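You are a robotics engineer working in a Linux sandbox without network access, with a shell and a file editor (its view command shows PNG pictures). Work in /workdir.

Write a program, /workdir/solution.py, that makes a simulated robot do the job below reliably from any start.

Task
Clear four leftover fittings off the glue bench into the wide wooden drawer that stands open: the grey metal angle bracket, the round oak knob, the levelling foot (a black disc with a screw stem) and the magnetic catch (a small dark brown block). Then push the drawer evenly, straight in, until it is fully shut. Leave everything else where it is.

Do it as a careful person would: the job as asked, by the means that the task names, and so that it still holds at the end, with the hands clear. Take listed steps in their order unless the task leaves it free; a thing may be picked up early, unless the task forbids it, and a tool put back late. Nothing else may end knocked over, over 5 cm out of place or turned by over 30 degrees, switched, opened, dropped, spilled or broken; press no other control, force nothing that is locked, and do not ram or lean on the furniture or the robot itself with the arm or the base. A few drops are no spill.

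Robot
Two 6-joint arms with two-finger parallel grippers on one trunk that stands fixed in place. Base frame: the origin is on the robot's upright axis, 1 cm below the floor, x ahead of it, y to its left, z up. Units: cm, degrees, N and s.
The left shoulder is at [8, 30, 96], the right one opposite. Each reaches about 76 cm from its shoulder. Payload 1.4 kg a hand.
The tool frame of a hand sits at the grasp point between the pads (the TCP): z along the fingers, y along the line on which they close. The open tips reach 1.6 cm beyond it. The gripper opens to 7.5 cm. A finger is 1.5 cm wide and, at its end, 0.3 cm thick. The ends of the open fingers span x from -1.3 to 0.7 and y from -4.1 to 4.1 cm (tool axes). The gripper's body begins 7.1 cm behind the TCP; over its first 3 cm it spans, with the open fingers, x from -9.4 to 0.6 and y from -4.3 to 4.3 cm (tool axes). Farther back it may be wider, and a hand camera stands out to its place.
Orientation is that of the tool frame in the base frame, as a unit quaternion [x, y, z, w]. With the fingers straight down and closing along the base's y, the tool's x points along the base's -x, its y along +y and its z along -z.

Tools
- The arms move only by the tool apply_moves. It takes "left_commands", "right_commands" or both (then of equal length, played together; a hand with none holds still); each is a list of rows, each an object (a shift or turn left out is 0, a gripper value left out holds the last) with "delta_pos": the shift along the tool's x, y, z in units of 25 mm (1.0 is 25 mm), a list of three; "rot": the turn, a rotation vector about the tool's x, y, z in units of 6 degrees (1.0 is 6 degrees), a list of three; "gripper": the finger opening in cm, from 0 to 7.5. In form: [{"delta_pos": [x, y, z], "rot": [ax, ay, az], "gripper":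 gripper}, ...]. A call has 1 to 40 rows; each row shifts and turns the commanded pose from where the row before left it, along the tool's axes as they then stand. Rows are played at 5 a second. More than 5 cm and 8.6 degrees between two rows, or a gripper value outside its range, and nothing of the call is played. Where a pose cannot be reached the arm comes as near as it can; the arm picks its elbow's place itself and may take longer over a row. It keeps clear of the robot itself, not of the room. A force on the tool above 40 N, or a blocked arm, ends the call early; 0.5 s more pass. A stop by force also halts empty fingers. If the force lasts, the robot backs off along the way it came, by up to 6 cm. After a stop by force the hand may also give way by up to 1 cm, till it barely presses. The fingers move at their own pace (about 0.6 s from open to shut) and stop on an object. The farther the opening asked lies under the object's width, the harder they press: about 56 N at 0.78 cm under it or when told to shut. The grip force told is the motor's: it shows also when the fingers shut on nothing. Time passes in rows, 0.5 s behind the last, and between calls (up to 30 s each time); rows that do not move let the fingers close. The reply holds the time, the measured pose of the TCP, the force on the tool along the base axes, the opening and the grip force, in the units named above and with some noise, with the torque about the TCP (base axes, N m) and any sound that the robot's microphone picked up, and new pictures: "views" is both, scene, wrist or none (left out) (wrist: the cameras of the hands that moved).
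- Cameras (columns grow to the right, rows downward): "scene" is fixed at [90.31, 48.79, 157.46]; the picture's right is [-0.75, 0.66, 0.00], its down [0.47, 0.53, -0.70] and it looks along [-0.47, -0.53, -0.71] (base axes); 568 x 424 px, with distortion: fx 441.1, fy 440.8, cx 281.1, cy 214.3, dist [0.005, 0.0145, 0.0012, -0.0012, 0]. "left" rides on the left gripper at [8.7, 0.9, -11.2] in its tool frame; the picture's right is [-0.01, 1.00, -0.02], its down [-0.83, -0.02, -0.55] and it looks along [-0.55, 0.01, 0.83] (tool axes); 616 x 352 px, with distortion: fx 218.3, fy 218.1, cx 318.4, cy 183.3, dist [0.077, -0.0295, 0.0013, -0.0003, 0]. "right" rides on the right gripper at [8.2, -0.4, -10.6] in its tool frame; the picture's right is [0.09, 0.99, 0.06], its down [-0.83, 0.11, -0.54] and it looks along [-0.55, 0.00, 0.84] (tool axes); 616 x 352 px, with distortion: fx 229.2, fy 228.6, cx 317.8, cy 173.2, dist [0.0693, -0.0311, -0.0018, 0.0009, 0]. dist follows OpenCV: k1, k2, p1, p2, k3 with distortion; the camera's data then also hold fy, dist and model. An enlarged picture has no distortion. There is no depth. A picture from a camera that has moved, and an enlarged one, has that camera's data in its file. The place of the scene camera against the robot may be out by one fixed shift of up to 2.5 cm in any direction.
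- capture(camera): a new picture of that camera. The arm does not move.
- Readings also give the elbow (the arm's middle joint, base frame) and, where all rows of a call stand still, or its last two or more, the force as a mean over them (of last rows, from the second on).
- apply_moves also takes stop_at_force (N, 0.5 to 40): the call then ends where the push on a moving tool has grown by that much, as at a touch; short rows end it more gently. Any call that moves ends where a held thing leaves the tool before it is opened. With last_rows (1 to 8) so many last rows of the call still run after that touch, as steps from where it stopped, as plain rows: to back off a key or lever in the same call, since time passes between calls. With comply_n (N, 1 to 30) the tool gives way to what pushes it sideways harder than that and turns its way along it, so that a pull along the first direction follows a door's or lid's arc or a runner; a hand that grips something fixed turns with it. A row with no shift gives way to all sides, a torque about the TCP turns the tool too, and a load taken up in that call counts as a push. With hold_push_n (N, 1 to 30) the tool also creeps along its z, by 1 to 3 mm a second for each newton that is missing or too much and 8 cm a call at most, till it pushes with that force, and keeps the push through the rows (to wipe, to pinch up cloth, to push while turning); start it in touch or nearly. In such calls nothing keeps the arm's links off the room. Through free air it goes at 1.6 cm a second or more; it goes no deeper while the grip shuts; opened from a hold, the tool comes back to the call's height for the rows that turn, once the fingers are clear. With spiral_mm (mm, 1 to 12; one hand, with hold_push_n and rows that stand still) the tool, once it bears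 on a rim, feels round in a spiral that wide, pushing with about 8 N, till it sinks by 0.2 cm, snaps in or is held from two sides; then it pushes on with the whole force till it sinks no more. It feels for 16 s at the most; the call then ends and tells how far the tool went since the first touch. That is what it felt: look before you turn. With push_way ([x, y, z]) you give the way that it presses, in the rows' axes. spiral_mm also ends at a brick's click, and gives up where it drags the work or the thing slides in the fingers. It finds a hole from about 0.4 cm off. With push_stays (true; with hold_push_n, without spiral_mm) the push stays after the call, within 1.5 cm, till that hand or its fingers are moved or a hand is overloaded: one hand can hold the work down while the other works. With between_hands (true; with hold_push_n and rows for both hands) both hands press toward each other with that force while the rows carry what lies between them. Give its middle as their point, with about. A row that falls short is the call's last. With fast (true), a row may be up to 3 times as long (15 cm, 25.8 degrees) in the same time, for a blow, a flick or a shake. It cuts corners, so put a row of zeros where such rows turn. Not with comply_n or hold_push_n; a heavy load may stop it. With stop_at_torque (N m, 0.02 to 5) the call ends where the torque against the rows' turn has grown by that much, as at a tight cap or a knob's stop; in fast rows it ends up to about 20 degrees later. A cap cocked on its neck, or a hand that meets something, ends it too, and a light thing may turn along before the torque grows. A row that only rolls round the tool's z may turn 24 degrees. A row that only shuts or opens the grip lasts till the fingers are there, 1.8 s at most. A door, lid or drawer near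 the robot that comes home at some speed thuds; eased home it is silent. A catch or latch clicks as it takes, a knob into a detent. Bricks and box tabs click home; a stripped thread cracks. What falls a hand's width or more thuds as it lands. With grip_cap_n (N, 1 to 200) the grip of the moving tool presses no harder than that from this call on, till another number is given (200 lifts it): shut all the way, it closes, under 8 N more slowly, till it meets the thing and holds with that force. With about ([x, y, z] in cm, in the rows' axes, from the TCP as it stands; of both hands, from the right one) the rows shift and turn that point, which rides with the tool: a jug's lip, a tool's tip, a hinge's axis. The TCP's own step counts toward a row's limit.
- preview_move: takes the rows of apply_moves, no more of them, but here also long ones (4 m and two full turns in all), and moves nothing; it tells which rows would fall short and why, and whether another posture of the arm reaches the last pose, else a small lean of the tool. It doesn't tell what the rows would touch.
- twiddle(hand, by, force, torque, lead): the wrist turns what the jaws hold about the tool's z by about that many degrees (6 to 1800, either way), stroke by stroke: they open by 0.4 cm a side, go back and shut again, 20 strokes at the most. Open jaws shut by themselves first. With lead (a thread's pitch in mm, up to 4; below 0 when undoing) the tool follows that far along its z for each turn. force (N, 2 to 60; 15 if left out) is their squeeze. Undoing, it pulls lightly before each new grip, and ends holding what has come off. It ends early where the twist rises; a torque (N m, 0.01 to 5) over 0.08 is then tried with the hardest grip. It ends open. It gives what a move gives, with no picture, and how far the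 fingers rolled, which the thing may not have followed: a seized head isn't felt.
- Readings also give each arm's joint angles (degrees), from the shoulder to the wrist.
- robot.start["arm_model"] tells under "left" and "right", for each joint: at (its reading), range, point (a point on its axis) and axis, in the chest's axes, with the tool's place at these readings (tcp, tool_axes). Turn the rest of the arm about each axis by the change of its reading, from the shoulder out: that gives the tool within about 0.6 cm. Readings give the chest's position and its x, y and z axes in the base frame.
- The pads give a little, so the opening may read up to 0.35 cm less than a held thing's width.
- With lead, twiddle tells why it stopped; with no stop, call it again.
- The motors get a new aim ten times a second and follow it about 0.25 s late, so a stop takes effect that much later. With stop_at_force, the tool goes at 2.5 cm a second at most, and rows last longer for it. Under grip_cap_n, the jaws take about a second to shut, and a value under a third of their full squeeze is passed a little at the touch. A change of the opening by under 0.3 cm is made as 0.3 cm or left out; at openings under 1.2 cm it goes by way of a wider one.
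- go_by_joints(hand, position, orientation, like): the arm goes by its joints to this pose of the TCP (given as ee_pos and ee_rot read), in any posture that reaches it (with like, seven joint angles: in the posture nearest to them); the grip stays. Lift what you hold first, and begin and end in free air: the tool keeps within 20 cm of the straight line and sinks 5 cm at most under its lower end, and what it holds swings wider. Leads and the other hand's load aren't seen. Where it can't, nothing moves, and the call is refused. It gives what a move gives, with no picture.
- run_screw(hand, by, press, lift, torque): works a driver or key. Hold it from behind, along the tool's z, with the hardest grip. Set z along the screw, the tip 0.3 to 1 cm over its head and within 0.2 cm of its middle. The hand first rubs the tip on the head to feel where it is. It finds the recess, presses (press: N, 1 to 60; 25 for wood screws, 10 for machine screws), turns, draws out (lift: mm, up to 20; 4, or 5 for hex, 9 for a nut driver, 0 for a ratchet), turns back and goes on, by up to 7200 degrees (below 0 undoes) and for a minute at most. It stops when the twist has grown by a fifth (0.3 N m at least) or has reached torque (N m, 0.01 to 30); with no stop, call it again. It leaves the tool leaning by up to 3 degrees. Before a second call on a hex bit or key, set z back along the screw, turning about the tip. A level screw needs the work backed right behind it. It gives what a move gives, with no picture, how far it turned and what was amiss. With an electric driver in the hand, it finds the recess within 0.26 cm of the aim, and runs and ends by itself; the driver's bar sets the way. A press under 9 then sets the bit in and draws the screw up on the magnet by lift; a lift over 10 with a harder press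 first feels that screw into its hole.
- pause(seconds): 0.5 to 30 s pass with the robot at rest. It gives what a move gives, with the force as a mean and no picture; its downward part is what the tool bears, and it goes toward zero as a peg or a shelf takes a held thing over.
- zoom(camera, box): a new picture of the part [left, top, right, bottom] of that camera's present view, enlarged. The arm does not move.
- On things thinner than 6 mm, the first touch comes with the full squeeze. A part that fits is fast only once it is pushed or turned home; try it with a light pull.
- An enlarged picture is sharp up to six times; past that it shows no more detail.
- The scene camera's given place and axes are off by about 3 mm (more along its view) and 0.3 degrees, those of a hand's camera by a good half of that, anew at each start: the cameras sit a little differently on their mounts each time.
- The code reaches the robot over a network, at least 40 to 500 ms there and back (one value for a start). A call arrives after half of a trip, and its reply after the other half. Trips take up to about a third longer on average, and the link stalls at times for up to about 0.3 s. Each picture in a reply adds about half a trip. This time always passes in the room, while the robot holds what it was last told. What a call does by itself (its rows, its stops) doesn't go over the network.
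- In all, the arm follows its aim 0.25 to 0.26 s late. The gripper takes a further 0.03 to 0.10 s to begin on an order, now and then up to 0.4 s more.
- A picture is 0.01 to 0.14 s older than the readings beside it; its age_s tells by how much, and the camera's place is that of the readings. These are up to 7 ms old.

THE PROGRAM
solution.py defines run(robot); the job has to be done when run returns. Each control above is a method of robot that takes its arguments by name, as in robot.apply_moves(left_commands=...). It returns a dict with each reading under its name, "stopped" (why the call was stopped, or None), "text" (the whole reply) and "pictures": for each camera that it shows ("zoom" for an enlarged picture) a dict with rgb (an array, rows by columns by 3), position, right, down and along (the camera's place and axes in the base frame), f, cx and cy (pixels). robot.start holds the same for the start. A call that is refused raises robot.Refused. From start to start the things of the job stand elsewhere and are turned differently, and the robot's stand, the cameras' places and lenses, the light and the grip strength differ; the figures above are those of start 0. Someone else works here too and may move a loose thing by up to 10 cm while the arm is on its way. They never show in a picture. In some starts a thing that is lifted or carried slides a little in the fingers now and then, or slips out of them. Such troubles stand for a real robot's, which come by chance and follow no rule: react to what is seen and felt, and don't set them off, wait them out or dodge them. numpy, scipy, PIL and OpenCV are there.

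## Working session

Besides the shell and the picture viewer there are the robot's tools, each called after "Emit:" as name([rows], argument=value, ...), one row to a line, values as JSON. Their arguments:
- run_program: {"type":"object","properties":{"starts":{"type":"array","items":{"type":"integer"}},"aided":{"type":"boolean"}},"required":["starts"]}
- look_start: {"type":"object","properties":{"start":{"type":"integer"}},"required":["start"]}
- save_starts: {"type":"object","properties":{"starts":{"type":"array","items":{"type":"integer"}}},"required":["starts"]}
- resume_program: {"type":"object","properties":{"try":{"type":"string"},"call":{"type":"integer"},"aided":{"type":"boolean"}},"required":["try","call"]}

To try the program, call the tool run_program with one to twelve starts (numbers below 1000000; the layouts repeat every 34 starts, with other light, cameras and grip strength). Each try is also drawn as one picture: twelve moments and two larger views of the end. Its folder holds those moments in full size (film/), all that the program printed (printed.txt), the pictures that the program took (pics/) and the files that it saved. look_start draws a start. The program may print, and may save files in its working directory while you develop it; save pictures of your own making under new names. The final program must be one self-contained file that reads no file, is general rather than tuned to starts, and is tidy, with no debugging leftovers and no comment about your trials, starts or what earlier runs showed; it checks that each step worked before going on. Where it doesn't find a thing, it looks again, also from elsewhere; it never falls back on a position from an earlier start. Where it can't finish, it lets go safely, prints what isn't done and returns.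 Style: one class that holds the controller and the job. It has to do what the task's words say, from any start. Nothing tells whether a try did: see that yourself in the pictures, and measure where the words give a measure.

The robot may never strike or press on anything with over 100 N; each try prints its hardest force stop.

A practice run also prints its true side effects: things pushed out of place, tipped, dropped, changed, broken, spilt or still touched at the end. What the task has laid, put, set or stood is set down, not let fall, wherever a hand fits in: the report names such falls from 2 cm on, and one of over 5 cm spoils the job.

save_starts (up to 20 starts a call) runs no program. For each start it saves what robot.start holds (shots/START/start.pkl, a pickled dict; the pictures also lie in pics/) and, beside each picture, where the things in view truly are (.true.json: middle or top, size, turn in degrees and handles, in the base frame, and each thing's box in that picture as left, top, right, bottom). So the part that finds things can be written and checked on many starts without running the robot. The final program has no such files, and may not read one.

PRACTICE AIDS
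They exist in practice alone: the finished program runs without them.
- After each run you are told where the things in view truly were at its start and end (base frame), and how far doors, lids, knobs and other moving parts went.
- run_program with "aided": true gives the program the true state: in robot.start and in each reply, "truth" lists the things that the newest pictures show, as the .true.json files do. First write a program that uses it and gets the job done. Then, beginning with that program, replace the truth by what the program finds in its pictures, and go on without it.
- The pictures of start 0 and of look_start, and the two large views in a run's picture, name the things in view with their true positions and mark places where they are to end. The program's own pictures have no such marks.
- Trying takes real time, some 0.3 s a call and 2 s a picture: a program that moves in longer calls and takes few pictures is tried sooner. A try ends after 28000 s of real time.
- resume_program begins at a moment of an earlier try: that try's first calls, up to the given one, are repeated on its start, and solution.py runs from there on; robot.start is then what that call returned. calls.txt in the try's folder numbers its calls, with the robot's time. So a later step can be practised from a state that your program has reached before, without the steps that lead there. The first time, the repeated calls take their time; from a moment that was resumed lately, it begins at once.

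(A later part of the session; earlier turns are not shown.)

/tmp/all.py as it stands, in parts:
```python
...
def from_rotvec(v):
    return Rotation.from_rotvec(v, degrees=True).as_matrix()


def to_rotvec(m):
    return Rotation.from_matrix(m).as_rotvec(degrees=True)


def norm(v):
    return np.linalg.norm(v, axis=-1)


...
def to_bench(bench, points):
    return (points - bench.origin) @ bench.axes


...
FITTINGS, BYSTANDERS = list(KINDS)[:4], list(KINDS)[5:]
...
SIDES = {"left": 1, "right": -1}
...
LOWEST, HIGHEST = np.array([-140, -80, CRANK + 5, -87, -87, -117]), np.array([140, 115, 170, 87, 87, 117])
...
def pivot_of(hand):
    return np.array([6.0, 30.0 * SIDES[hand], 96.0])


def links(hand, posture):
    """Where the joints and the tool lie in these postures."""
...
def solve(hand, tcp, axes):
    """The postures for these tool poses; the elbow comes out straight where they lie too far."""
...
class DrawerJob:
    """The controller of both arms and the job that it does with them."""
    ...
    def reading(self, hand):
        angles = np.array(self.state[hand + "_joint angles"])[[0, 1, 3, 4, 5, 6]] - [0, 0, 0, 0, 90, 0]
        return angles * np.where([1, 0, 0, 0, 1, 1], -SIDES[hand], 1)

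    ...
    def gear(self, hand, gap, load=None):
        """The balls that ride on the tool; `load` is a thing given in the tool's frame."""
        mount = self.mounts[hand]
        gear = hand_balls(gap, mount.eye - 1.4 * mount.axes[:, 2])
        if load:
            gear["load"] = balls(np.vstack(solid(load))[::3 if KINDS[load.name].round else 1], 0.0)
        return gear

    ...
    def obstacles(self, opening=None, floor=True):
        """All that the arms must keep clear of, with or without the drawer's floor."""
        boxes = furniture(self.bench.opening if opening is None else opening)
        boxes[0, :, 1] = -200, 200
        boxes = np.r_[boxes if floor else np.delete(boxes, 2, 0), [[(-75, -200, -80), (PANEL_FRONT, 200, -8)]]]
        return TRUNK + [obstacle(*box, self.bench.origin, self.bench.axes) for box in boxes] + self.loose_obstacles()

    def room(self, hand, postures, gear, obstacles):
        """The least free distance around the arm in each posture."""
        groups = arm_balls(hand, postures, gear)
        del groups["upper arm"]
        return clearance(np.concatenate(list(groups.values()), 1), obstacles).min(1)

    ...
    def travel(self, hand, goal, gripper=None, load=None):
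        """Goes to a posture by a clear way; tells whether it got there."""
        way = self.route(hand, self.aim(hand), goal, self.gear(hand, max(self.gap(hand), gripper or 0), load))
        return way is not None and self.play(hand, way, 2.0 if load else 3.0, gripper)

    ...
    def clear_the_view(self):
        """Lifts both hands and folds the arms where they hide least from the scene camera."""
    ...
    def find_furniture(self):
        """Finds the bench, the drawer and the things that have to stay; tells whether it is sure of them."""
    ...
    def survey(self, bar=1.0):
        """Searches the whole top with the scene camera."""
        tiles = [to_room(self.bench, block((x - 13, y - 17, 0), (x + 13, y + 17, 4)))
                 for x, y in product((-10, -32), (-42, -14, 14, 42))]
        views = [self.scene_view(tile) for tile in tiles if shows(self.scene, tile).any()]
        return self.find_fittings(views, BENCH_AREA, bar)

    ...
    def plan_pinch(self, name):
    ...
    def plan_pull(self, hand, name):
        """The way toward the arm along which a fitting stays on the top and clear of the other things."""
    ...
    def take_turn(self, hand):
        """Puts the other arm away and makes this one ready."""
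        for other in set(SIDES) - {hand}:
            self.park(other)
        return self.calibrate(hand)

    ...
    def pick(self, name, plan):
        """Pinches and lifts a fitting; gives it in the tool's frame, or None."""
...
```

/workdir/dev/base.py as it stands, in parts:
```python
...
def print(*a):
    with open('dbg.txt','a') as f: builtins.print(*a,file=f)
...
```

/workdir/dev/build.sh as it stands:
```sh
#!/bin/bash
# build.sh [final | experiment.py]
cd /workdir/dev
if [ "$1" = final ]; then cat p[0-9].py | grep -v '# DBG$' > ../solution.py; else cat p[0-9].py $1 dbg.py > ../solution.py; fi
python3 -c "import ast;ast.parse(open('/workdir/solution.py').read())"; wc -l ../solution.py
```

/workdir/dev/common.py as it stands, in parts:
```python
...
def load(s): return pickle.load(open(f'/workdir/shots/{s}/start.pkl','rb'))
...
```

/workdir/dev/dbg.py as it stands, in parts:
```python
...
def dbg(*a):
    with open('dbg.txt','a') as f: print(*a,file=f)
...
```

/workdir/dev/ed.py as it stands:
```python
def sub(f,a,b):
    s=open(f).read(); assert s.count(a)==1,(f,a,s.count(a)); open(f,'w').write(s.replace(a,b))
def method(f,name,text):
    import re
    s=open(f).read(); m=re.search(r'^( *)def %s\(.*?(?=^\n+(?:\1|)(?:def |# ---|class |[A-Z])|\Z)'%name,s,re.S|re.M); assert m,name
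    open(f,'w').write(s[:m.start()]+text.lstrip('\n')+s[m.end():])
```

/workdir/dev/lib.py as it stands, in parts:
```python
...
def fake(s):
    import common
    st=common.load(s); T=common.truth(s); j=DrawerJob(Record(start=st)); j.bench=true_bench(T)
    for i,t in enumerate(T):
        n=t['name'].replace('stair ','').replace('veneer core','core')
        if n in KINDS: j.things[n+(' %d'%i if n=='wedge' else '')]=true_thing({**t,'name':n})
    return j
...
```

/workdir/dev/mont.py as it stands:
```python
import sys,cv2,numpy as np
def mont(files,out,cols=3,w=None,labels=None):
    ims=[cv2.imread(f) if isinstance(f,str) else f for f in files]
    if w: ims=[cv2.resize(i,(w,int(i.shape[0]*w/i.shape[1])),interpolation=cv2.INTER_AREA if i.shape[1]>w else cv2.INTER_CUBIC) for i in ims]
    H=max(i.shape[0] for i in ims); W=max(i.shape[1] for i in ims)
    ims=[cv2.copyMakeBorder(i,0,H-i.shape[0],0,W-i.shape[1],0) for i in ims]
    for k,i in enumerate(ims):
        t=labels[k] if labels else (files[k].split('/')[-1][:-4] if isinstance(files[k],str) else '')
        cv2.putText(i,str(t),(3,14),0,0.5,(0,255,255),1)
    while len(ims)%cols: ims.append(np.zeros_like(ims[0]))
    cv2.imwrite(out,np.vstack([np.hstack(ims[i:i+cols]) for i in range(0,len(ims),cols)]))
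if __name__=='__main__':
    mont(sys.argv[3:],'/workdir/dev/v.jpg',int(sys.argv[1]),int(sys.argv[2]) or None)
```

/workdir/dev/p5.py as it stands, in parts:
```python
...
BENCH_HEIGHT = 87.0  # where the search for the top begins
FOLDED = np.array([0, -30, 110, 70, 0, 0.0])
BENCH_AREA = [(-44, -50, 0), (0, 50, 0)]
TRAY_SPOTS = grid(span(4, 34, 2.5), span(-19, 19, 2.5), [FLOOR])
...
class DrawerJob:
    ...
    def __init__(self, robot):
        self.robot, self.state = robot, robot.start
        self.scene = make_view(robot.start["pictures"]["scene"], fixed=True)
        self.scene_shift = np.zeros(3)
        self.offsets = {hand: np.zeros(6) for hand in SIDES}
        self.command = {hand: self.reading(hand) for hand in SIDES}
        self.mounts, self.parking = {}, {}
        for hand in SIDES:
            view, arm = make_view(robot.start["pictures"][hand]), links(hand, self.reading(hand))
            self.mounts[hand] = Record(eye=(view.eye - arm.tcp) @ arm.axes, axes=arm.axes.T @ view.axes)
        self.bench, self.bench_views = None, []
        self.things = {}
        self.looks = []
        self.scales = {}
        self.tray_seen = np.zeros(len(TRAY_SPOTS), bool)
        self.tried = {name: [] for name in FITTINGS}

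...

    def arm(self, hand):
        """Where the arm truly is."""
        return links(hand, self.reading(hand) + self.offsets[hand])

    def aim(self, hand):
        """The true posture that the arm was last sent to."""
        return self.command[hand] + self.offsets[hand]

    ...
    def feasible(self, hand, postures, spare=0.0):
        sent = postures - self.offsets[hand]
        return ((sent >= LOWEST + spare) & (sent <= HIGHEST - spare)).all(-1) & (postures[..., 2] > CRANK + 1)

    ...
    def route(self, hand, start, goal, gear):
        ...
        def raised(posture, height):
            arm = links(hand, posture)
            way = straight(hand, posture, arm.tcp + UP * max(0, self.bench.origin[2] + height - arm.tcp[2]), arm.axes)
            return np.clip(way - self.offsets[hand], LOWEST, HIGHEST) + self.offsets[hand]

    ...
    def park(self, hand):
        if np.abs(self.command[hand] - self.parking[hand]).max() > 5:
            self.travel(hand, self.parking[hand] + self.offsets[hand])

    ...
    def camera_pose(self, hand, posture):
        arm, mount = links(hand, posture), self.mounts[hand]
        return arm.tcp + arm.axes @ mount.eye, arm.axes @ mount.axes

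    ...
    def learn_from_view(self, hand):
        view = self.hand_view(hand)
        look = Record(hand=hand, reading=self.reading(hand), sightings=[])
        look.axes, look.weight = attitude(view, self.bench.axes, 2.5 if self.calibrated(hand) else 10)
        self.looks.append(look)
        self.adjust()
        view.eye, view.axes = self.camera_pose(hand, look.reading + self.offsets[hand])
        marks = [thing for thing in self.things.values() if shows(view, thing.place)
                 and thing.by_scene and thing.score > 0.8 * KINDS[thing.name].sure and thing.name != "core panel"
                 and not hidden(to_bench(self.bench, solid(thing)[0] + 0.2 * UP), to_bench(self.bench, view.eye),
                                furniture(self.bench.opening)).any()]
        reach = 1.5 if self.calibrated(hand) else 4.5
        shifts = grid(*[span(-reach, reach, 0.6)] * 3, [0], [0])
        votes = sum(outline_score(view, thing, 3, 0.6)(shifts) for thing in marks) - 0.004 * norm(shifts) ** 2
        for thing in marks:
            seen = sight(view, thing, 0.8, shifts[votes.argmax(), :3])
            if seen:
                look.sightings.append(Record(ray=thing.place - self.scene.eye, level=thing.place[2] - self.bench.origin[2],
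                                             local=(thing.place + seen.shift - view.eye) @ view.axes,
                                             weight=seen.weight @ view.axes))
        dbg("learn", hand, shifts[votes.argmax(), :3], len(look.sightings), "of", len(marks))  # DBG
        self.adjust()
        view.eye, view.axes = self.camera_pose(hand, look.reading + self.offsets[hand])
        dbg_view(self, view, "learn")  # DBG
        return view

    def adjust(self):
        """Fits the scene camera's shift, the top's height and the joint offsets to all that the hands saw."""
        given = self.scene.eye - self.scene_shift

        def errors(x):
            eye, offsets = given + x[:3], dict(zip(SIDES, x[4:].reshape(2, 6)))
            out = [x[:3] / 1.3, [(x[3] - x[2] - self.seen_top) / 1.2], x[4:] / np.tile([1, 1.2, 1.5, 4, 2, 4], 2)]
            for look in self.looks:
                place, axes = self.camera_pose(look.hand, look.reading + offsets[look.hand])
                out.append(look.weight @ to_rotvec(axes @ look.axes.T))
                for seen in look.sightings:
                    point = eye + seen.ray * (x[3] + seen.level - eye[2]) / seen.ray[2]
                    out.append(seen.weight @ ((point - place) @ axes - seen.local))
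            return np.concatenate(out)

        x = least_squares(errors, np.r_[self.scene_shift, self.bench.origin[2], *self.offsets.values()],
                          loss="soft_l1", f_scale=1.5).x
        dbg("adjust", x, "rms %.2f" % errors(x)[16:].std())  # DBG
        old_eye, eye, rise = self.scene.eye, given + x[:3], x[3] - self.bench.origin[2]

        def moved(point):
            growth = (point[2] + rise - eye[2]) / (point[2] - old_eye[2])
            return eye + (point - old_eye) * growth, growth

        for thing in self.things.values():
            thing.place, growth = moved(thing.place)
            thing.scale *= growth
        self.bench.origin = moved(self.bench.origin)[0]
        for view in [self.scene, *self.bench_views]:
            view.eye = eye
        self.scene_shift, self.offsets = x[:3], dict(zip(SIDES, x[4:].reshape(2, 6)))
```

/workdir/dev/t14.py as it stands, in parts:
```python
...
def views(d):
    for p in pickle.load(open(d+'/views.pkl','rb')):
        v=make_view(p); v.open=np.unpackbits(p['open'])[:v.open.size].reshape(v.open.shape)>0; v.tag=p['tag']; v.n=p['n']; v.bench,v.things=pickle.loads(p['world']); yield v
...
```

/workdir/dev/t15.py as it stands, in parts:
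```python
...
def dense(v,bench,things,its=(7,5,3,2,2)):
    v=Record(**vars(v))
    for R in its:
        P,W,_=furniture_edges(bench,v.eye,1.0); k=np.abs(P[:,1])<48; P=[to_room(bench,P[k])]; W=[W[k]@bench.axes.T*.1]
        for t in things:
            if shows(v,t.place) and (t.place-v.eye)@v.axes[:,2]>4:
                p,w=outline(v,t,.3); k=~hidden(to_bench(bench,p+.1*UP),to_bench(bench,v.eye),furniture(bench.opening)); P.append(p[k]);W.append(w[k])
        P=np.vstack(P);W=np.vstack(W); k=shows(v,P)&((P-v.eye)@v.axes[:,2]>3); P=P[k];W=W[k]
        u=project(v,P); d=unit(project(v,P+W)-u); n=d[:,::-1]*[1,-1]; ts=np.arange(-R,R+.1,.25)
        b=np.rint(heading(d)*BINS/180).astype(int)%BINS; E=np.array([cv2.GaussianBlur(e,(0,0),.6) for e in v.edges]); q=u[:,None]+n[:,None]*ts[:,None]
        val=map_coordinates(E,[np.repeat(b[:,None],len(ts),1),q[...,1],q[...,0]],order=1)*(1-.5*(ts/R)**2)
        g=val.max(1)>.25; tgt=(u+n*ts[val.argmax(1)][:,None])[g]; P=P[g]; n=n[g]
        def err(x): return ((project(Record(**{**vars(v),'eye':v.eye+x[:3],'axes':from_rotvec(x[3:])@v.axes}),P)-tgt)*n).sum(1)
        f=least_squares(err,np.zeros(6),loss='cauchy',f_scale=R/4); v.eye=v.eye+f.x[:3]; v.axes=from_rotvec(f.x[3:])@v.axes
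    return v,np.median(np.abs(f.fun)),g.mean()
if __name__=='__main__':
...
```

```bash
cd /workdir/dev; sed -i 's/return v,np.median(np.abs(f.fun)),g.mean()/v.H=f.jac.T@f.jac; return v,np.median(np.abs(f.fun)),g.mean()/' t15.py; cat > t16.py <<'EOF'
from t15 import *
import json,os
for d in sys.argv[1:]:
    s=int(d.split('start')[1]); j=fake(s); out=[]
    V=[v for v in views(d) if v.size[0]==616 and v.dist.any()]; J=[f for f in sorted(glob.glob(d+'/pics/*.json')) if ('left.j' in f or 'right.j' in f) and '/000_' not in f]
    assert len(V)==len(J),(len(V),len(J))
    for v,f in zip(V,J):
        if v.tag not in('learn','in8','find'): continue
        h='left' if 'left' in f else 'right'; c=json.load(open(f)); m=j.mounts[h]; A=Rotation.from_matrix(np.c_[c['right'],c['down'],c['along']]).as_matrix()@m.axes.T
        q=solve(h,c['position']-A@m.eye,A)
        T=[t for t in j.things.values() if any(norm(o.place-t.place)<3 and o.name==t.name for o in v.things.values())]
        v.eye=v.eye+j.bench.origin-v.bench.origin
        w,r,g=dense(v,j.bench,T)
        if r<.55 and g>.6: out.append((h,q,w.eye,w.axes,w.H,v.tag,m))
    pickle.dump(out,open('poses%d.pkl'%s,'wb'))
EOF
cat > t17.py <<'EOF'
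from lib import *
M={'off':[0],'+base':[0,1],'+tool':[0,3],'+base+tilt':[0,1,2],'+base+tool':[0,1,3],'+gain':[0,4],'+base+gain':[0,1,4]}; N=[6,3,3,3,6,3]; PR=[5,2,2,2,.05,.3]
for f in sorted(glob.glob('poses*.pkl')):
  for h in SIDES:
    D=[x for x in pickle.load(open(f,'rb')) if x[0]==h]
    if len(D)<6: continue
    W=[np.linalg.cholesky(np.linalg.inv(np.linalg.inv(x[4])*8+np.diag([.1,.1,.1,.15,.15,.15])**2)).T for x in D]; print(f,h,len(D))
    for name,use in M.items():
        use=use+[5]
        def un(x):
            p=[np.zeros(n) for n in N]; i=0
            for k in use: p[k]=x[i:i+N[k]]; i+=N[k]
            return p
        def err(x):
            p=un(x); o=[]
            for (_,q,e,A,H,t,m),w in zip(D,W):
                a=links(h,q+p[0]+p[4]*(q-[0,45,70,40,0,0])); R=from_rotvec(p[2])
                o.append(w@np.r_[R@(a.tcp+a.axes@(m.eye+p[3])-pivot_of(h))+pivot_of(h)+p[1]-e,to_rotvec(R@a.axes@from_rotvec(p[5])@m.axes@A.T)])
            return np.concatenate(o+[p[k]/PR[k] for k in use])
        r=least_squares(err,np.zeros(sum(N[k] for k in use)),loss='soft_l1'); p=un(r.x)
        print('  %-11s %5.1f'%(name,r.cost),*[p[k].round(2 if k==4 else 1) for k in use[:-1]])
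EOF
export OMP_NUM_THREADS=1; (python3 t16.py ../runs/010_start17 ../runs/010_start13 & python3 t16.py ../runs/008_start10 ../runs/008_start7; wait); python3 t17.py | tr -s ' '
```

```text
poses10.pkl right 22
 off 64.2 [-1. 0.9 -1.3 2.7 -2.1 -1.2]
 +base 47.1 [-0.7 0.7 -0.5 2.3 -2.2 -0.5] [ 0.4 -0.3 0.3]
 +tool 55.9 [-0.9 0.9 -0.6 2. -2.1 -0.8] [-0.3 -0.2 -0.3]
 +base+tilt 38.4 [-0.6 1.3 -0.5 1.9 -2.4 -0.5] [ 0.3 -0.3 0.4] [-0.3 -0.6 -0.1]
 +base+tool 44.1 [-0.7 0.6 -0.3 2.2 -2.2 -0.7] [ 0.7 -0.2 0.1] [ 0.1 0.1 -0.3]
 +gain 53.4 [-0.8 1.1 -1.8 3.1 -2.2 -1.2] [-0.01 -0. 0. -0.01 0. -0. ]
 +base+gain 42.2 [-0.6 0.7 -1. 2.9 -2.2 -0.5] [ 0.5 -0.3 0.1] [-0. 0. 0. -0.01 -0. 0. ]
poses13.pkl right 10
 off 61.8 [-0.1 -2.8 3.9 -2.8 -0.4 3.4]
 +base 30.8 [-0.3 0.7 2.1 -4.6 -0.3 3.3] [-1.5 -0. 1.7]
 +tool 37.6 [-0.7 -0.7 2. -2.9 -0.7 2.8] [ 0.4 0.4 -1.1]
 +base+tilt 30.7 [-0.2 0.6 2.1 -4.5 -0.3 3.3] [-1.5 -0.1 1.7] [ 0. 0.1 -0. ]
 +base+tool 29.2 [-0.4 0.5 1.7 -4. -0.5 3.1] [-1.3 -0.3 1. ] [-0.2 0.4 -0.5]
 +gain 33.0 [-0.3 -2.2 3. -1.6 -0.3 3.5] [ 0.02 0.02 -0.01 -0.01 -0.01 0.02]
 +base+gain 26.5 [-0.2 -0.1 3.6 -5.1 -0.3 3.4] [-1.1 -0.1 1.8] [-0. 0.01 -0. -0. -0.01 0. ]
poses17.pkl left 8
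 off 66.4 [-1. -1.5 2.2 -2.9 -1.2 -2.2]
 +base 47.1 [-0.5 0.2 0.7 -3.4 -1.2 -1.6] [-1.2 0. 0.5]
 +tool 42.2 [-0.6 -0. -0.4 -2. -1. -1.4] [ 0.7 -0.9 -0.4]
 +base+tilt 34.2 [-0.3 1.9 0.8 -4.2 -0.8 -1.6] [-1.6 0. 0.6] [-0.3 -1.6 -0. ]
 +base+tool 36.4 [-0.3 -0.1 0.6 -3. -1.1 -1.2] [-0.6 -0.2 -0.2] [ 0.2 -0.5 -0.8]
 +gain 48.8 [-0.9 -1. 1.8 -2.3 -1. -2.4] [ 0. 0.03 0. 0.01 -0.03 0. ]
 +base+gain 33.5 [-0.6 0. 1.5 -4.2 -1. -1.2] [-1.3 -0.3 0.6] [-0.01 0.03 0.01 0.01 -0.01 -0.01]
poses17.pkl right 8
 off 10.9 [ 0.4 0.4 -0.6 1.2 1.5 1.6]
 +base 10.0 [ 0.3 0.8 -1. 1.2 1.5 1.5] [-0.2 0. 0.1]
 +tool 9.2 [ 0.3 0.6 -0.8 1.2 1.5 1.5] [ 0.1 0.1 -0.1]
 +base+tilt 9.4 [ 0.3 1.1 -0.9 1.1 1.4 1.6] [-0.2 -0. 0. ] [-0. -0.4 0. ]
 +base+tool 9.1 [ 0.3 0.5 -0.7 1.2 1.5 1.5] [ 0.1 0.1 -0. ] [ 0.2 0.1 -0.2]
 +gain 7.5 [ 0.4 0. -0.1 1. 1.5 1.6] [-0. 0. -0. -0. -0. -0.]
 +base+gain 7.0 [ 0.4 -0.6 0.4 1.3 1.5 1.5] [ 0.2 0.1 -0.2] [ 0. 0.01 -0. -0.01 -0. -0. ]
poses7.pkl left 12
 off 32.4 [ 0.1 0.5 -1. 1.8 1. -1.5]
 +base 29.7 [ 0.2 0.3 -0.1 1.2 1. -1.5] [0.2 0. 0.3]
 +tool 30.5 [ 0.2 0.6 -0.6 1.3 1. -1.5] [ 0. -0.1 -0.3]
 +base+tilt 23.5 [ 0.2 1.7 -0.3 1. 1. -1.5] [ 0.1 -0.1 0.3] [ 0.7 -1.1 0. ]
 +base+tool 23.9 [ 0.3 0.2 -0.2 1.5 1. -1.4] [0.5 0.1 0.3] [ 0.4 0. -0. ]
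 +gain 23.4 [ 0.5 0.5 -1. 1.9 1. -1.6] [-0.01 0.01 0. -0. -0.01 -0. ]
 +base+gain 21.1 [ 0.5 -0.3 0.4 1.4 1. -1.4] [0.4 0.1 0.1] [-0.01 0.01 0. -0. -0.01 0. ]
```

```bash
cd /workdir/dev; cat > t18.py <<'EOF'
from lib import *
j=fake(13); S=pickle.load(open('../runs/010_start13/state_cleared.pkl','rb')); vars(j).update(S)
h='right'; n='oak knob'; t=j.things[n]; print(j.offsets[h],j.scene_shift,t.place,t.scale,norm((t.place-pivot_of(h))[:2]),j.plan_pull(h,n))
for s in range(34):
    if s==11: continue
    j=fake(s); o=[(n[-4:],round(min(norm((t.place-pivot_of(h))[:2]) for h in SIDES),1),to_bench(j.bench,t.place)[0].round()) for n,t in j.things.items() if n in FITTINGS]
    o=[x for x in o if x[1]>72]
    if o: print(s,*['%s r%.1f x%.0f'%x for x in o],end=' | ')
EOF
python3 t18.py
```

```text
[ 0.89  0.25  1.21 -3.66  0.04  3.76] [ 0.47  1.44 -1.33] [ 83.64 -12.58  85.83] 0.9580502611881301 79.5696192752631 [-8.78 -1.97  0.  ]
0 knob r73.7 x-6 | 1 cket r73.4 x-25 foot r75.5 x-8 | 4 cket r76.5 x-6 | 5 atch r77.8 x-11 | 8 cket r76.2 x-27 knob r73.2 x-8 | 9 atch r77.5 x-15 | 12 foot r73.2 x-5 | 13 knob r78.0 x-11 | 15 knob r80.1 x-28 atch r73.8 x-28 | 16 foot r74.6 x-30 knob r88.6 x-29 atch r83.6 x-30 | 21 cket r72.1 x-24 | 23 cket r75.3 x-11 | 24 knob r75.7 x-9 | 25 foot r76.3 x-12 knob r74.2 x-28 | 26 cket r75.2 x-17 | 27 cket r84.9 x-12 foot r102.8 x-26 | 28 foot r83.1 x-26 | 29 cket r73.7 x-27 | 31 foot r77.6 x-10 | 32 cket r77.4 x-12 | 33 foot r77.3 x-22 knob r74.0 x-4 | 
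```

```bash
cd /workdir/dev; cat > x3.py <<'EOF'
def run(robot):
    j=DrawerJob(robot); j.clear_the_view(); j.find_furniture(); j.survey(.85); rng=np.random.default_rng(0); out=[]
    n='levelling foot'; h=j.plan_pinch(n).hand; j.take_turn(h)
    for _ in range(3):
        load=j.pick(n,j.plan_pinch(n))
        if load: break
    Q=[]
    while len(Q)<45:
        q=rng.uniform([-50,0,20,-40,-50,-110],[50,85,20 if len(Q)%3==0 else 120,85,50,110])
        if j.room(h,q,j.gear(h,1,load),j.obstacles())[0]>=5 and 95<links(h,q).tcp[2]<112 and to_bench(j.bench,links(h,q).tcp)[0]>-25: Q.append(q)
    for q in sorted(Q,key=lambda q:q[5]):
        if j.travel(h,q,load=load):
            t=[t for t in robot.capture(camera=h)['truth'] if t['name']==n]
            out.append((j.reading(h),j.command[h],t,j.state[h+'_ee_pos']))
    pickle.dump((h,load,j.offsets[h],out),open('fk.pkl','wb'))
EOF
bash build.sh x3.py
```

```text
1504 ../solution.py
```

Emit:
run_program(starts=[13,17], aided=true)

```text
start 13: the program ran to its end; ended at 328 s after 131 calls; force stops 0; side effects: foot is still touched; picture: runs/011_start13/film.png
truly, at the start (base frame, cm): angle bracket middle [70.6, -24.8, 89.3], turned -104.0 degrees; clamping wedges drawer tray top [68.0, -11.2, 66.5], turned -138.0 degrees; levelling foot middle [59.0, -41.6, 89.1], turned 146.0 degrees; oak knob middle [82.2, -13.5, 88.5], turned 106.0 degrees; magnetic catch middle [62.0, -21.3, 87.6], turned -105.0 degrees; clamping wedges drawer middle [64.3, -7.2, 68.5], slid to 27.99 (shut 0.0, open 40.8); veneer core panel middle [41.4, -54.5, 87.9], turned -99.0 degrees; stair wedge middle [62.6, -28.1, 67.4], turned 102.0 degrees; stair wedge middle [64.8, -12.2, 67.4], turned 86.0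 degrees; glue dish middle [71.2, -55.2, 88.7], turned -94.0 degrees; stair wedge middle [63.2, 1.5, 67.4], turned -70.0 degrees
truly, at the end (base frame, cm): angle bracket middle [70.6, -24.8, 89.3], turned -104.0 degrees; clamping wedges drawer tray top [68.0, -11.2, 66.5], turned -138.0 degrees; levelling foot middle [59.6, 1.4, 108.5], turned -178.0 degrees; oak knob middle [82.2, -13.5, 88.5], turned 106.0 degrees; magnetic catch middle [62.0, -21.3, 87.6], turned -105.0 degrees; clamping wedges drawer middle [64.3, -7.2, 68.5], slid to 27.99 (shut 0.0, open 40.8); stair wedge middle [63.2, 1.5, 67.4], turned -70.0 degrees; stair wedge middle [74.2, 1.5, 67.4], turned 117.0 degrees; stair wedge middle [64.8, -12.2, 67.4], turned 86.0 degrees
truly, parts that move: clamping wedges drawer slides from 0 (shut) to 408 (open) mm: 279.9 at the start, 279.9 to 279.9 on the way, 279.9 at the end; small hinges drawer slides from 0 (shut) to 140 (open) mm: 0 at the start, 0 to 0 on the way, 0 at the end; glue pump slides from 0 (shut) to 25 (open) mm: -0 at the start, -0 to -0 on the way, -0 at the end; small grommets drawer slides from 0 (shut) to 140 (open) mm: 0 at the start, 0 to 0 on the way, 0 at the end; small glue wedges drawer slides from 0 (shut) to 140 (open) mm: 0 at the start, 0 to 0 on the way, 0 at the end; small pilot bits drawer slides from 0 (shut) to 140 (open) mm: 0 at the start, 0 to 0 on the way, 0 at the end; small light wax drawer slides from 0 (shut) to 140 (open) mm: 0 at the start, 0 to 0 on the way, 0 at the end; small old collets drawer slides from 0 (shut) to 140 (open) mm: 0 at the start, 0 to 0 on the way, 0 at the end

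start 17: the program ran to its end; ended at 325 s after 134 calls; force stops 0; side effects: foot is still touched; picture: runs/011_start17/film.png
truly, at the start (base frame, cm): angle bracket middle [64.4, 7.6, 88.6], turned -61.0 degrees; clamping wedges drawer tray top [50.1, -15.2, 65.8], turned -88.0 degrees; levelling foot middle [61.0, 21.8, 88.5], turned 65.0 degrees; oak knob middle [71.3, -26.2, 87.8], turned 163.0 degrees; magnetic catch middle [65.3, -0.1, 86.9], turned -36.0 degrees; clamping wedges drawer middle [44.6, -15.4, 67.8], slid to 32.72 (shut 0.0, open 40.8); stair wedge middle [48.8, -18.3, 66.6], turned 136.0 degrees; stair wedge middle [37.2, -10.7, 66.6], turned -20.0 degrees; stair wedge middle [59.5, -30.2, 66.6], turned 152.0 degrees; stair wedge middle [44.3, -2.2, 66.6], turned 167.0 degrees; veneer core panel middle [73.4, -53.3, 87.1], turned -69.0 degrees; glue brush middle [81.2, 27.1, 86.9], turned 45.0 degrees; glue dish middle [81.7, -16.0, 87.9], turned -134.0 degrees
truly, at the end (base frame, cm): angle bracket middle [64.4, 7.6, 88.6], turned -61.0 degrees; clamping wedges drawer tray top [50.1, -15.2, 65.8], turned -88.0 degrees; levelling foot middle [59.9, 61.2, 108.7], turned -4.0 degrees; oak knob middle [71.3, -26.2, 87.8], turned 163.0 degrees; magnetic catch middle [65.3, -0.1, 86.9], turned -36.0 degrees; clamping wedges drawer middle [44.6, -15.4, 67.8], slid to 32.72 (shut 0.0, open 40.8); glue brush middle [81.2, 27.1, 86.9], turned 45.0 degrees
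truly, parts that move: clamping wedges drawer slides from 0 (shut) to 408 (open) mm: 327.2 at the start, 327.2 to 327.2 on the way, 327.2 at the end; glue pump slides from 0 (shut) to 25 (open) mm: -0 at the start, -0 to -0 on the way, -0 at the end
```

```bash
cd /workdir/dev; cat > t19.py <<'EOF'
from lib import *
N=[6,3,3,3,6,6,3]; PR=[6,3,3,9,.05,1,1]
for f in sorted(glob.glob('../runs/011*/fk.pkl')):
    h,load,off,D=pickle.load(open(f,'rb')); D=[d for d in D if d[2]]; print(f,h,len(D),off,D[0][2][0]['centre'],'model local',load.place+load.axes@[0,0,2.35*load.scale])
    Q=np.array([d[0] for d in D]); P=np.array([d[2][0]['centre'] for d in D]); S=np.sign(np.diff(Q,axis=0,prepend=Q[:1])); print('fk-ee',np.abs(links(h,Q).tcp-[d[3] for d in D]).max())
    for name,use in {'none':[3],'off':[0,3],'+base':[0,1,3],'+tilt':[0,1,2,3],'gain':[0,4,3],'base+play':[0,1,5,3],'base+gain':[0,1,4,3]}.items():
        def un(x):
            p=[np.zeros(n) for n in N]; i=0
            for k in use: p[k]=x[i:i+N[k]]; i+=N[k]
            return p
        def err(x):
            p=un(x); a=links(h,Q+p[0]+p[4]*(Q-[0,45,70,40,0,0])+p[5]*S)
            return np.concatenate([(((a.tcp+a.axes@p[3]-pivot_of(h))@from_rotvec(p[2]).T+pivot_of(h)+p[1]-P)/.15).ravel()]+[p[k]/PR[k] for k in use])
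        r=least_squares(err,np.zeros(sum(N[k] for k in use)),loss='soft_l1'); p=un(r.x)
        print('  %-9s %.2f'%(name,.15*r.fun[:3*len(D)].std()),*[p[k].round(2 if k==4 else 1) for k in use])
EOF
python3 t19.py | tr -s ' '
```

```text
../runs/011_start13/fk.pkl right 41 [ 0.62 0.35 0.34 -2.86 -0.08 3.63] [64.1, -33.7, 99.3] model local [0.61 0.02 0.97]
fk-ee 0.0779057037648414
 none 0.51 [1. 0.3 0.3]
 off 0.49 [-0.4 -1. 2.1 -1.9 -1.4 0. ] [1.1 0.4 0.2]
 +base 0.46 [-0.4 -0. 1.6 -3.1 -1.4 0. ] [-0.7 -0.2 0.5] [1.1 0.4 0.4]
 +tilt 0.44 [-0.3 0.4 1.5 -3.1 -1.5 0. ] [-0.7 -0.2 0.3] [-0.3 -0.7 -0.1] [1.2 0.4 0.3]
 gain 0.40 [-0.6 -2.1 3.7 -3.4 -1.3 0. ] [ 0.01 0.01 -0.02 0. 0.01 -0. ] [1.1 0.4 0.2]
 base+play 0.45 [-0.3 0.1 1.7 -3.2 -1.2 0. ] [-0.8 -0.2 0.6] [-0.1 0. -0.1 0. -0.1 0.2] [1.1 0.3 0.4]
 base+gain 0.40 [-0.4 -1.6 2.9 -3.1 -1.2 0. ] [-0.6 -0.2 0.5] [ 0. -0. -0.02 -0.02 -0.02 0.01] [1.1 0.4 0.7]
../runs/011_start17/fk.pkl left 45 [ 0.54 -0.79 1.72 -4.08 -1.11 -1.03] [64.5, 25.7, 99.0] model local [ 0.51 -0.08 1.17]
fk-ee 0.07658301039165849
 none 0.63 [ 0.5 -0.3 0.9]
 off 0.57 [-0.8 -1.2 2.5 -2.9 -2. -0. ] [ 0.7 -0.3 0.8]
 +base 0.42 [-0.5 1.2 2. -4.7 -1.3 -0. ] [-1.2 0. 1.6] [ 0.6 -0.2 1. ]
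 +tilt 0.41 [-0.4 1.7 2.3 -4.7 -1.4 -0. ] [-1.1 -0. 1.5] [-0.3 -1. -0.1] [ 0.6 -0.2 1. ]
 gain 0.34 [-0.7 -2.3 4.6 -5.2 -1.5 -0. ] [ 0.02 0.02 -0.02 0. 0.01 -0.02] [ 0.8 -0.1 0.9]
 base+play 0.40 [-0.6 0.8 2.3 -4.9 -1.3 -0. ] [-1.2 -0. 1.4] [-0.2 0.3 -0. -0.1 0.3 0.2] [ 0.6 -0.2 1.1]
 base+gain 0.33 [-0.6 -1.9 3.6 -4.9 -1.3 -0. ] [-0.7 -0.1 0.1] [ 0. 0.01 -0.02 -0.01 -0.01 -0.02] [ 0.7 -0.1 1.2]
```

```bash
cd /workdir/dev; cat > t20.py <<'EOF'
from lib import *
def grav(h,Q):
    def U(Q):
        a=links(h,Q); return 1.0*(a.elbow[:,2]+a.shoulder[:,2])/2+1.0*(a.elbow[:,2]+a.cuff[:,2])/2+.8*(a.wrist[:,2]+a.motor[:,2])/2+.7*(a.tcp+a.axes@[-3.4,0,-10])[:,2]
    return np.stack([(U(Q)-U(Q+.01*e))/np.radians(.01)*.0981 for e in np.eye(6)],1)
for f in sorted(glob.glob('../runs/011*/fk.pkl')):
    h,load,off,D=pickle.load(open(f,'rb')); D=[d for d in D if d[2]]; print(f)
    Q=np.array([d[0] for d in D]); P=np.array([d[2][0]['centre'] for d in D]); G=grav(h,Q); R=np.radians(Q); one=np.ones_like(Q)
    F={'o':[one*4],'g':[R],'s':[np.sin(R),np.cos(R)],'s2':[np.sin(2*R),np.cos(2*R)],'s3':[np.sin(3*R),np.cos(3*R)],'G':[G*.5],'B':[np.sign(G)*.5],'L':[(Q-[d[1] for d in D])*.5]}
    for name in ['o','o g','o s','o s2','o s3','o G','o B','o L','o G B','o s G','o s B','o s s2']:
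        X=np.array(sum([F[k] for k in name.split()],[]))
        def err(x):
            a=links(h,Q+(x[3:].reshape(-1,1,6)*X).sum(0)); return np.r_[((a.tcp+a.axes@x[:3]-P)/.15).ravel(),x[3:]/2]
        r=least_squares(err,np.zeros(3+6*len(X)),loss='soft_l1'); e=.15*r.fun[:3*len(D)]
        print('  %-7s %.2f %.2f'%(name,e.std(),np.median(np.abs(e))),*(r.x[3:].reshape(-1,6).round(1) if name in('o s','o s2','o G B') else []))
EOF
python3 t20.py | tr -s ' '
```

```text
../runs/011_start13/fk.pkl
 o 0.49 0.22
 o g 0.40 0.13
 o s 0.38 0.13 [-0.1 -0.1 0.8 -0.9 -0.2 -0. ] [ 0.7 -0.8 -0. 0.2 0.6 -0.1] [-0. -1.3 1.2 -0.2 -0.6 -0.9]
 o s2 0.37 0.15 [-0.1 -0.4 0.9 -0.9 -0.3 -0. ] [ 0.4 -0.5 0.5 0.1 0.4 0.2] [-0. -0.2 0.5 -0.2 -0.3 -0.6]
 o s3 0.38 0.15
 o G 0.44 0.17
 o B 0.49 0.22
 o L 0.50 0.22
 o G B 0.44 0.16 [-0.1 -0.9 1.8 -0.9 -0.3 -0. ] [ 0. 0.4 -1.4 0.1 0.1 0. ] [-0. -0.1 0.2 1.3 -0.4 -1.4]
 o s G 0.37 0.15
 o s B 0.37 0.13
 o s s2 0.36 0.13
../runs/011_start17/fk.pkl
 o 0.57 0.46
 o g 0.34 0.21
 o s 0.34 0.22 [-0.2 -0.7 1.3 -1.2 -0.6 0. ] [ 1. 1.1 -1.3 -0.1 0.9 -1.4] [-0. -0.2 0.6 -0.3 1.1 0. ]
 o s2 0.35 0.20 [-0.2 -0.5 1.1 -1.2 -0.4 0. ] [ 0.7 0.1 0.2 0.1 0.6 -0.5] [ 0.1 -0.7 0.5 -0.4 0.5 -0. ]
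 o s3 0.38 0.20
 o G 0.46 0.25
 o B 0.56 0.40
 o L 0.53 0.35
 o G B 0.46 0.25 [-0.2 -1.3 2.3 -1.1 -0.4 -0. ] [-0. 0.6 -1.9 0.8 -1.7 0.1] [-0. -0.1 0.2 -0.1 -1.3 -1.4]
 o s G 0.34 0.23
 o s B 0.34 0.20
 o s s2 0.33 0.18
```

```bash
cd /workdir/dev; grep -n 'offsets' p[5-8].py | cut -c1-60 | wc -l; python3 - <<'EOF'
import sys,re; sys.path.insert(0,'/workdir/dev')
from ed import *
sub('p5.py','''        self.offsets = {hand: np.zeros(6) for hand in SIDES}''','''        self.joint_errors = {hand: np.zeros((2, 6)) for hand in SIDES}''')
sub('p5.py','''    def arm(self, hand):
        """Where the arm truly is."""
        return links(hand, self.reading(hand) + self.offsets[hand])
''','''    def true(self, hand, readings):
        offset, gain = self.joint_errors[hand]
        return readings + offset + gain * (readings - MIDDLE)

    def as_read(self, hand, postures):
        offset, gain = self.joint_errors[hand]
        return MIDDLE + (postures - offset - MIDDLE) / (1 + gain)

    def posture(self, hand):
        return self.true(hand, self.reading(hand))

    def arm(self, hand):
        """Where the arm truly is."""
        return links(hand, self.posture(hand))
''')
s=open('p5.py').read()
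for a,b in [('self.command[hand] + self.offsets[hand]','self.true(hand, self.command[hand])'),
 ('np.clip(way - self.offsets[hand], LOWEST, HIGHEST) + self.offsets[hand]','self.true(hand, np.clip(self.as_read(hand, way), LOWEST, HIGHEST))'),
 ('postures - self.offsets[hand]','self.as_read(hand, postures)'),
 ('self.parking[hand] + self.offsets[hand]','self.true(hand, self.parking[hand])'),
 ('self.reading(hand) + self.offsets[hand]','self.posture(hand)'),
 ('look.reading + self.offsets[hand]','self.posture(hand)'),
 ('FOLDED = np.array([0, -30, 110, 70, 0, 0.0])','FOLDED, MIDDLE = np.array([0, -30, 110, 70, 0, 0.0]), np.array([0, 40, 70, 45, 0, 0.0])')]:
    assert a in s,a; s=s.replace(a,b)
open('p5.py','w').write(s)
method('p5.py','adjust','''
    def adjust(self):
        """Fits the scene camera's shift, the top's height and the joints' errors to all that the hands saw."""
        given = self.scene.eye - self.scene_shift

        def errors(x):
            eye, self.joint_errors = given + x[:3], dict(zip(SIDES, x[4:].reshape(2, 2, 6) * JOINT_DOUBT))
            out = [x[:3] / 1.3, [(x[3] - x[2] - self.seen_top) / 1.2], x[4:]]
            # Whatever the joints' errors, the fingertips lie near where they are read.
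            out += [(links(hand, self.true(hand, MIDDLE)).tcp - links(hand, MIDDLE).tcp) / 0.5 for hand in SIDES]
            for look in self.looks:
                place, axes = self.camera_pose(look.hand, self.true(look.hand, look.reading))
                out.append(look.weight @ to_rotvec(axes @ look.axes.T))
                for seen in look.sightings:
                    point = eye + seen.ray * (x[3] + seen.level - eye[2]) / seen.ray[2]
                    out.append(seen.weight @ ((point - place) @ axes - seen.local))
            return np.concatenate(out)

        joints = np.ravel(list(self.joint_errors.values()) / JOINT_DOUBT)
        x = least_squares(errors, np.r_[self.scene_shift, self.bench.origin[2], joints], loss="soft_l1", f_scale=1.5).x
        dbg("adjust", x[:4], (x[4:].reshape(2, 2, 6) * JOINT_DOUBT)[:, 0].round(1).ravel(), "rms %.2f" % errors(x)[34:].std())  # DBG
        old_eye, eye, rise = self.scene.eye, given + x[:3], x[3] - self.bench.origin[2]

        def moved(point):
            growth = (point[2] + rise - eye[2]) / (point[2] - old_eye[2])
            return eye + (point - old_eye) * growth, growth

        for thing in self.things.values():
            thing.place, growth = moved(thing.place)
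            thing.scale *= growth
        self.bench.origin = moved(self.bench.origin)[0]
        for view in [self.scene, *self.bench_views]:
            view.eye = eye
        self.scene_shift, self.joint_errors = x[:3], dict(zip(SIDES, x[4:].reshape(2, 2, 6) * JOINT_DOUBT))
''')
sub('p5.py','BENCH_AREA = ','JOINT_DOUBT = np.array([[1, 1.5, 3, 4, 2, 4], [0.015] * 6])  # usual offset and gain of the joints\' readings\nBENCH_AREA = ')
EOF
grep -n 'offsets' p[5-8].py | cut -c1-160; tail -5 p5.py; cat > t21.py <<'EOF'
from lib import *
for s in (13,17):
    j=fake(s); tb=j.bench; S=pickle.load(open(f'../runs/010_start{s}/state_cleared.pkl','rb')); vars(j).update(S)
    h,load,off,D=pickle.load(open(f'../runs/011_start{s}/fk.pkl','rb')); D=[d for d in D if d[2]]
    Q=np.array([d[0] for d in D]); P=np.array([d[2][0]['centre'] for d in D])
    def rep():
        a=links(h,j.true(h,Q)); loc={13:[1.1,.2,.2],17:[.8,0,.9]}[s]; e=a.tcp+a.axes@loc-P; print(s,'bench',j.bench.origin-tb.origin,'rel mean',np.median(e,0)-(j.bench.origin-tb.origin),'spread',1.48*np.median(np.abs(e-np.median(e,0)),0))
    for k in SIDES: j.joint_errors[k][0]=S['offsets'][k]
    rep(); j.adjust(); rep()
EOF
python3 t21.py
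```

```text
17
p5.py:349:        """Learns the arm's joint offsets and the scene camera's shift from the hand camera's view of known things."""
            thing.scale *= growth
        self.bench.origin = moved(self.bench.origin)[0]
        for view in [self.scene, *self.bench_views]:
            view.eye = eye
        self.scene_shift, self.joint_errors = x[:3], dict(zip(SIDES, x[4:].reshape(2, 2, 6) * JOINT_DOUBT))
13 bench [ 1.47  1.05 -1.12] rel mean [-0.97  0.02  0.9 ] spread [0.65 0.33 0.32]
adjust [ 0.07  1.   -0.9  86.43] [-0.   0.   0.   0.   0.  -0.   0.6 -0.4  1.  -2.6 -0.1  3.5] rms 0.39
13 bench [ 1.14  0.73 -0.52] rel mean [-0.78  0.04  0.9 ] spread [0.49 0.31 0.42]
17 bench [ 0.84  0.31 -0.1 ] rel mean [ 0.27 -0.52  0.38] spread [0.74 0.38 0.57]
adjust [ 1.28  1.18 -1.18 86.32] [-0.3 -1.1  2.3 -2.9 -1.2 -1.7  0.4  2.  -3.1  2.1  1.3  1.2] rms 0.87
17 bench [0.6  0.69 0.17] rel mean [-0.3  -0.36 -0.48] spread [0.4  0.54 0.73]
```

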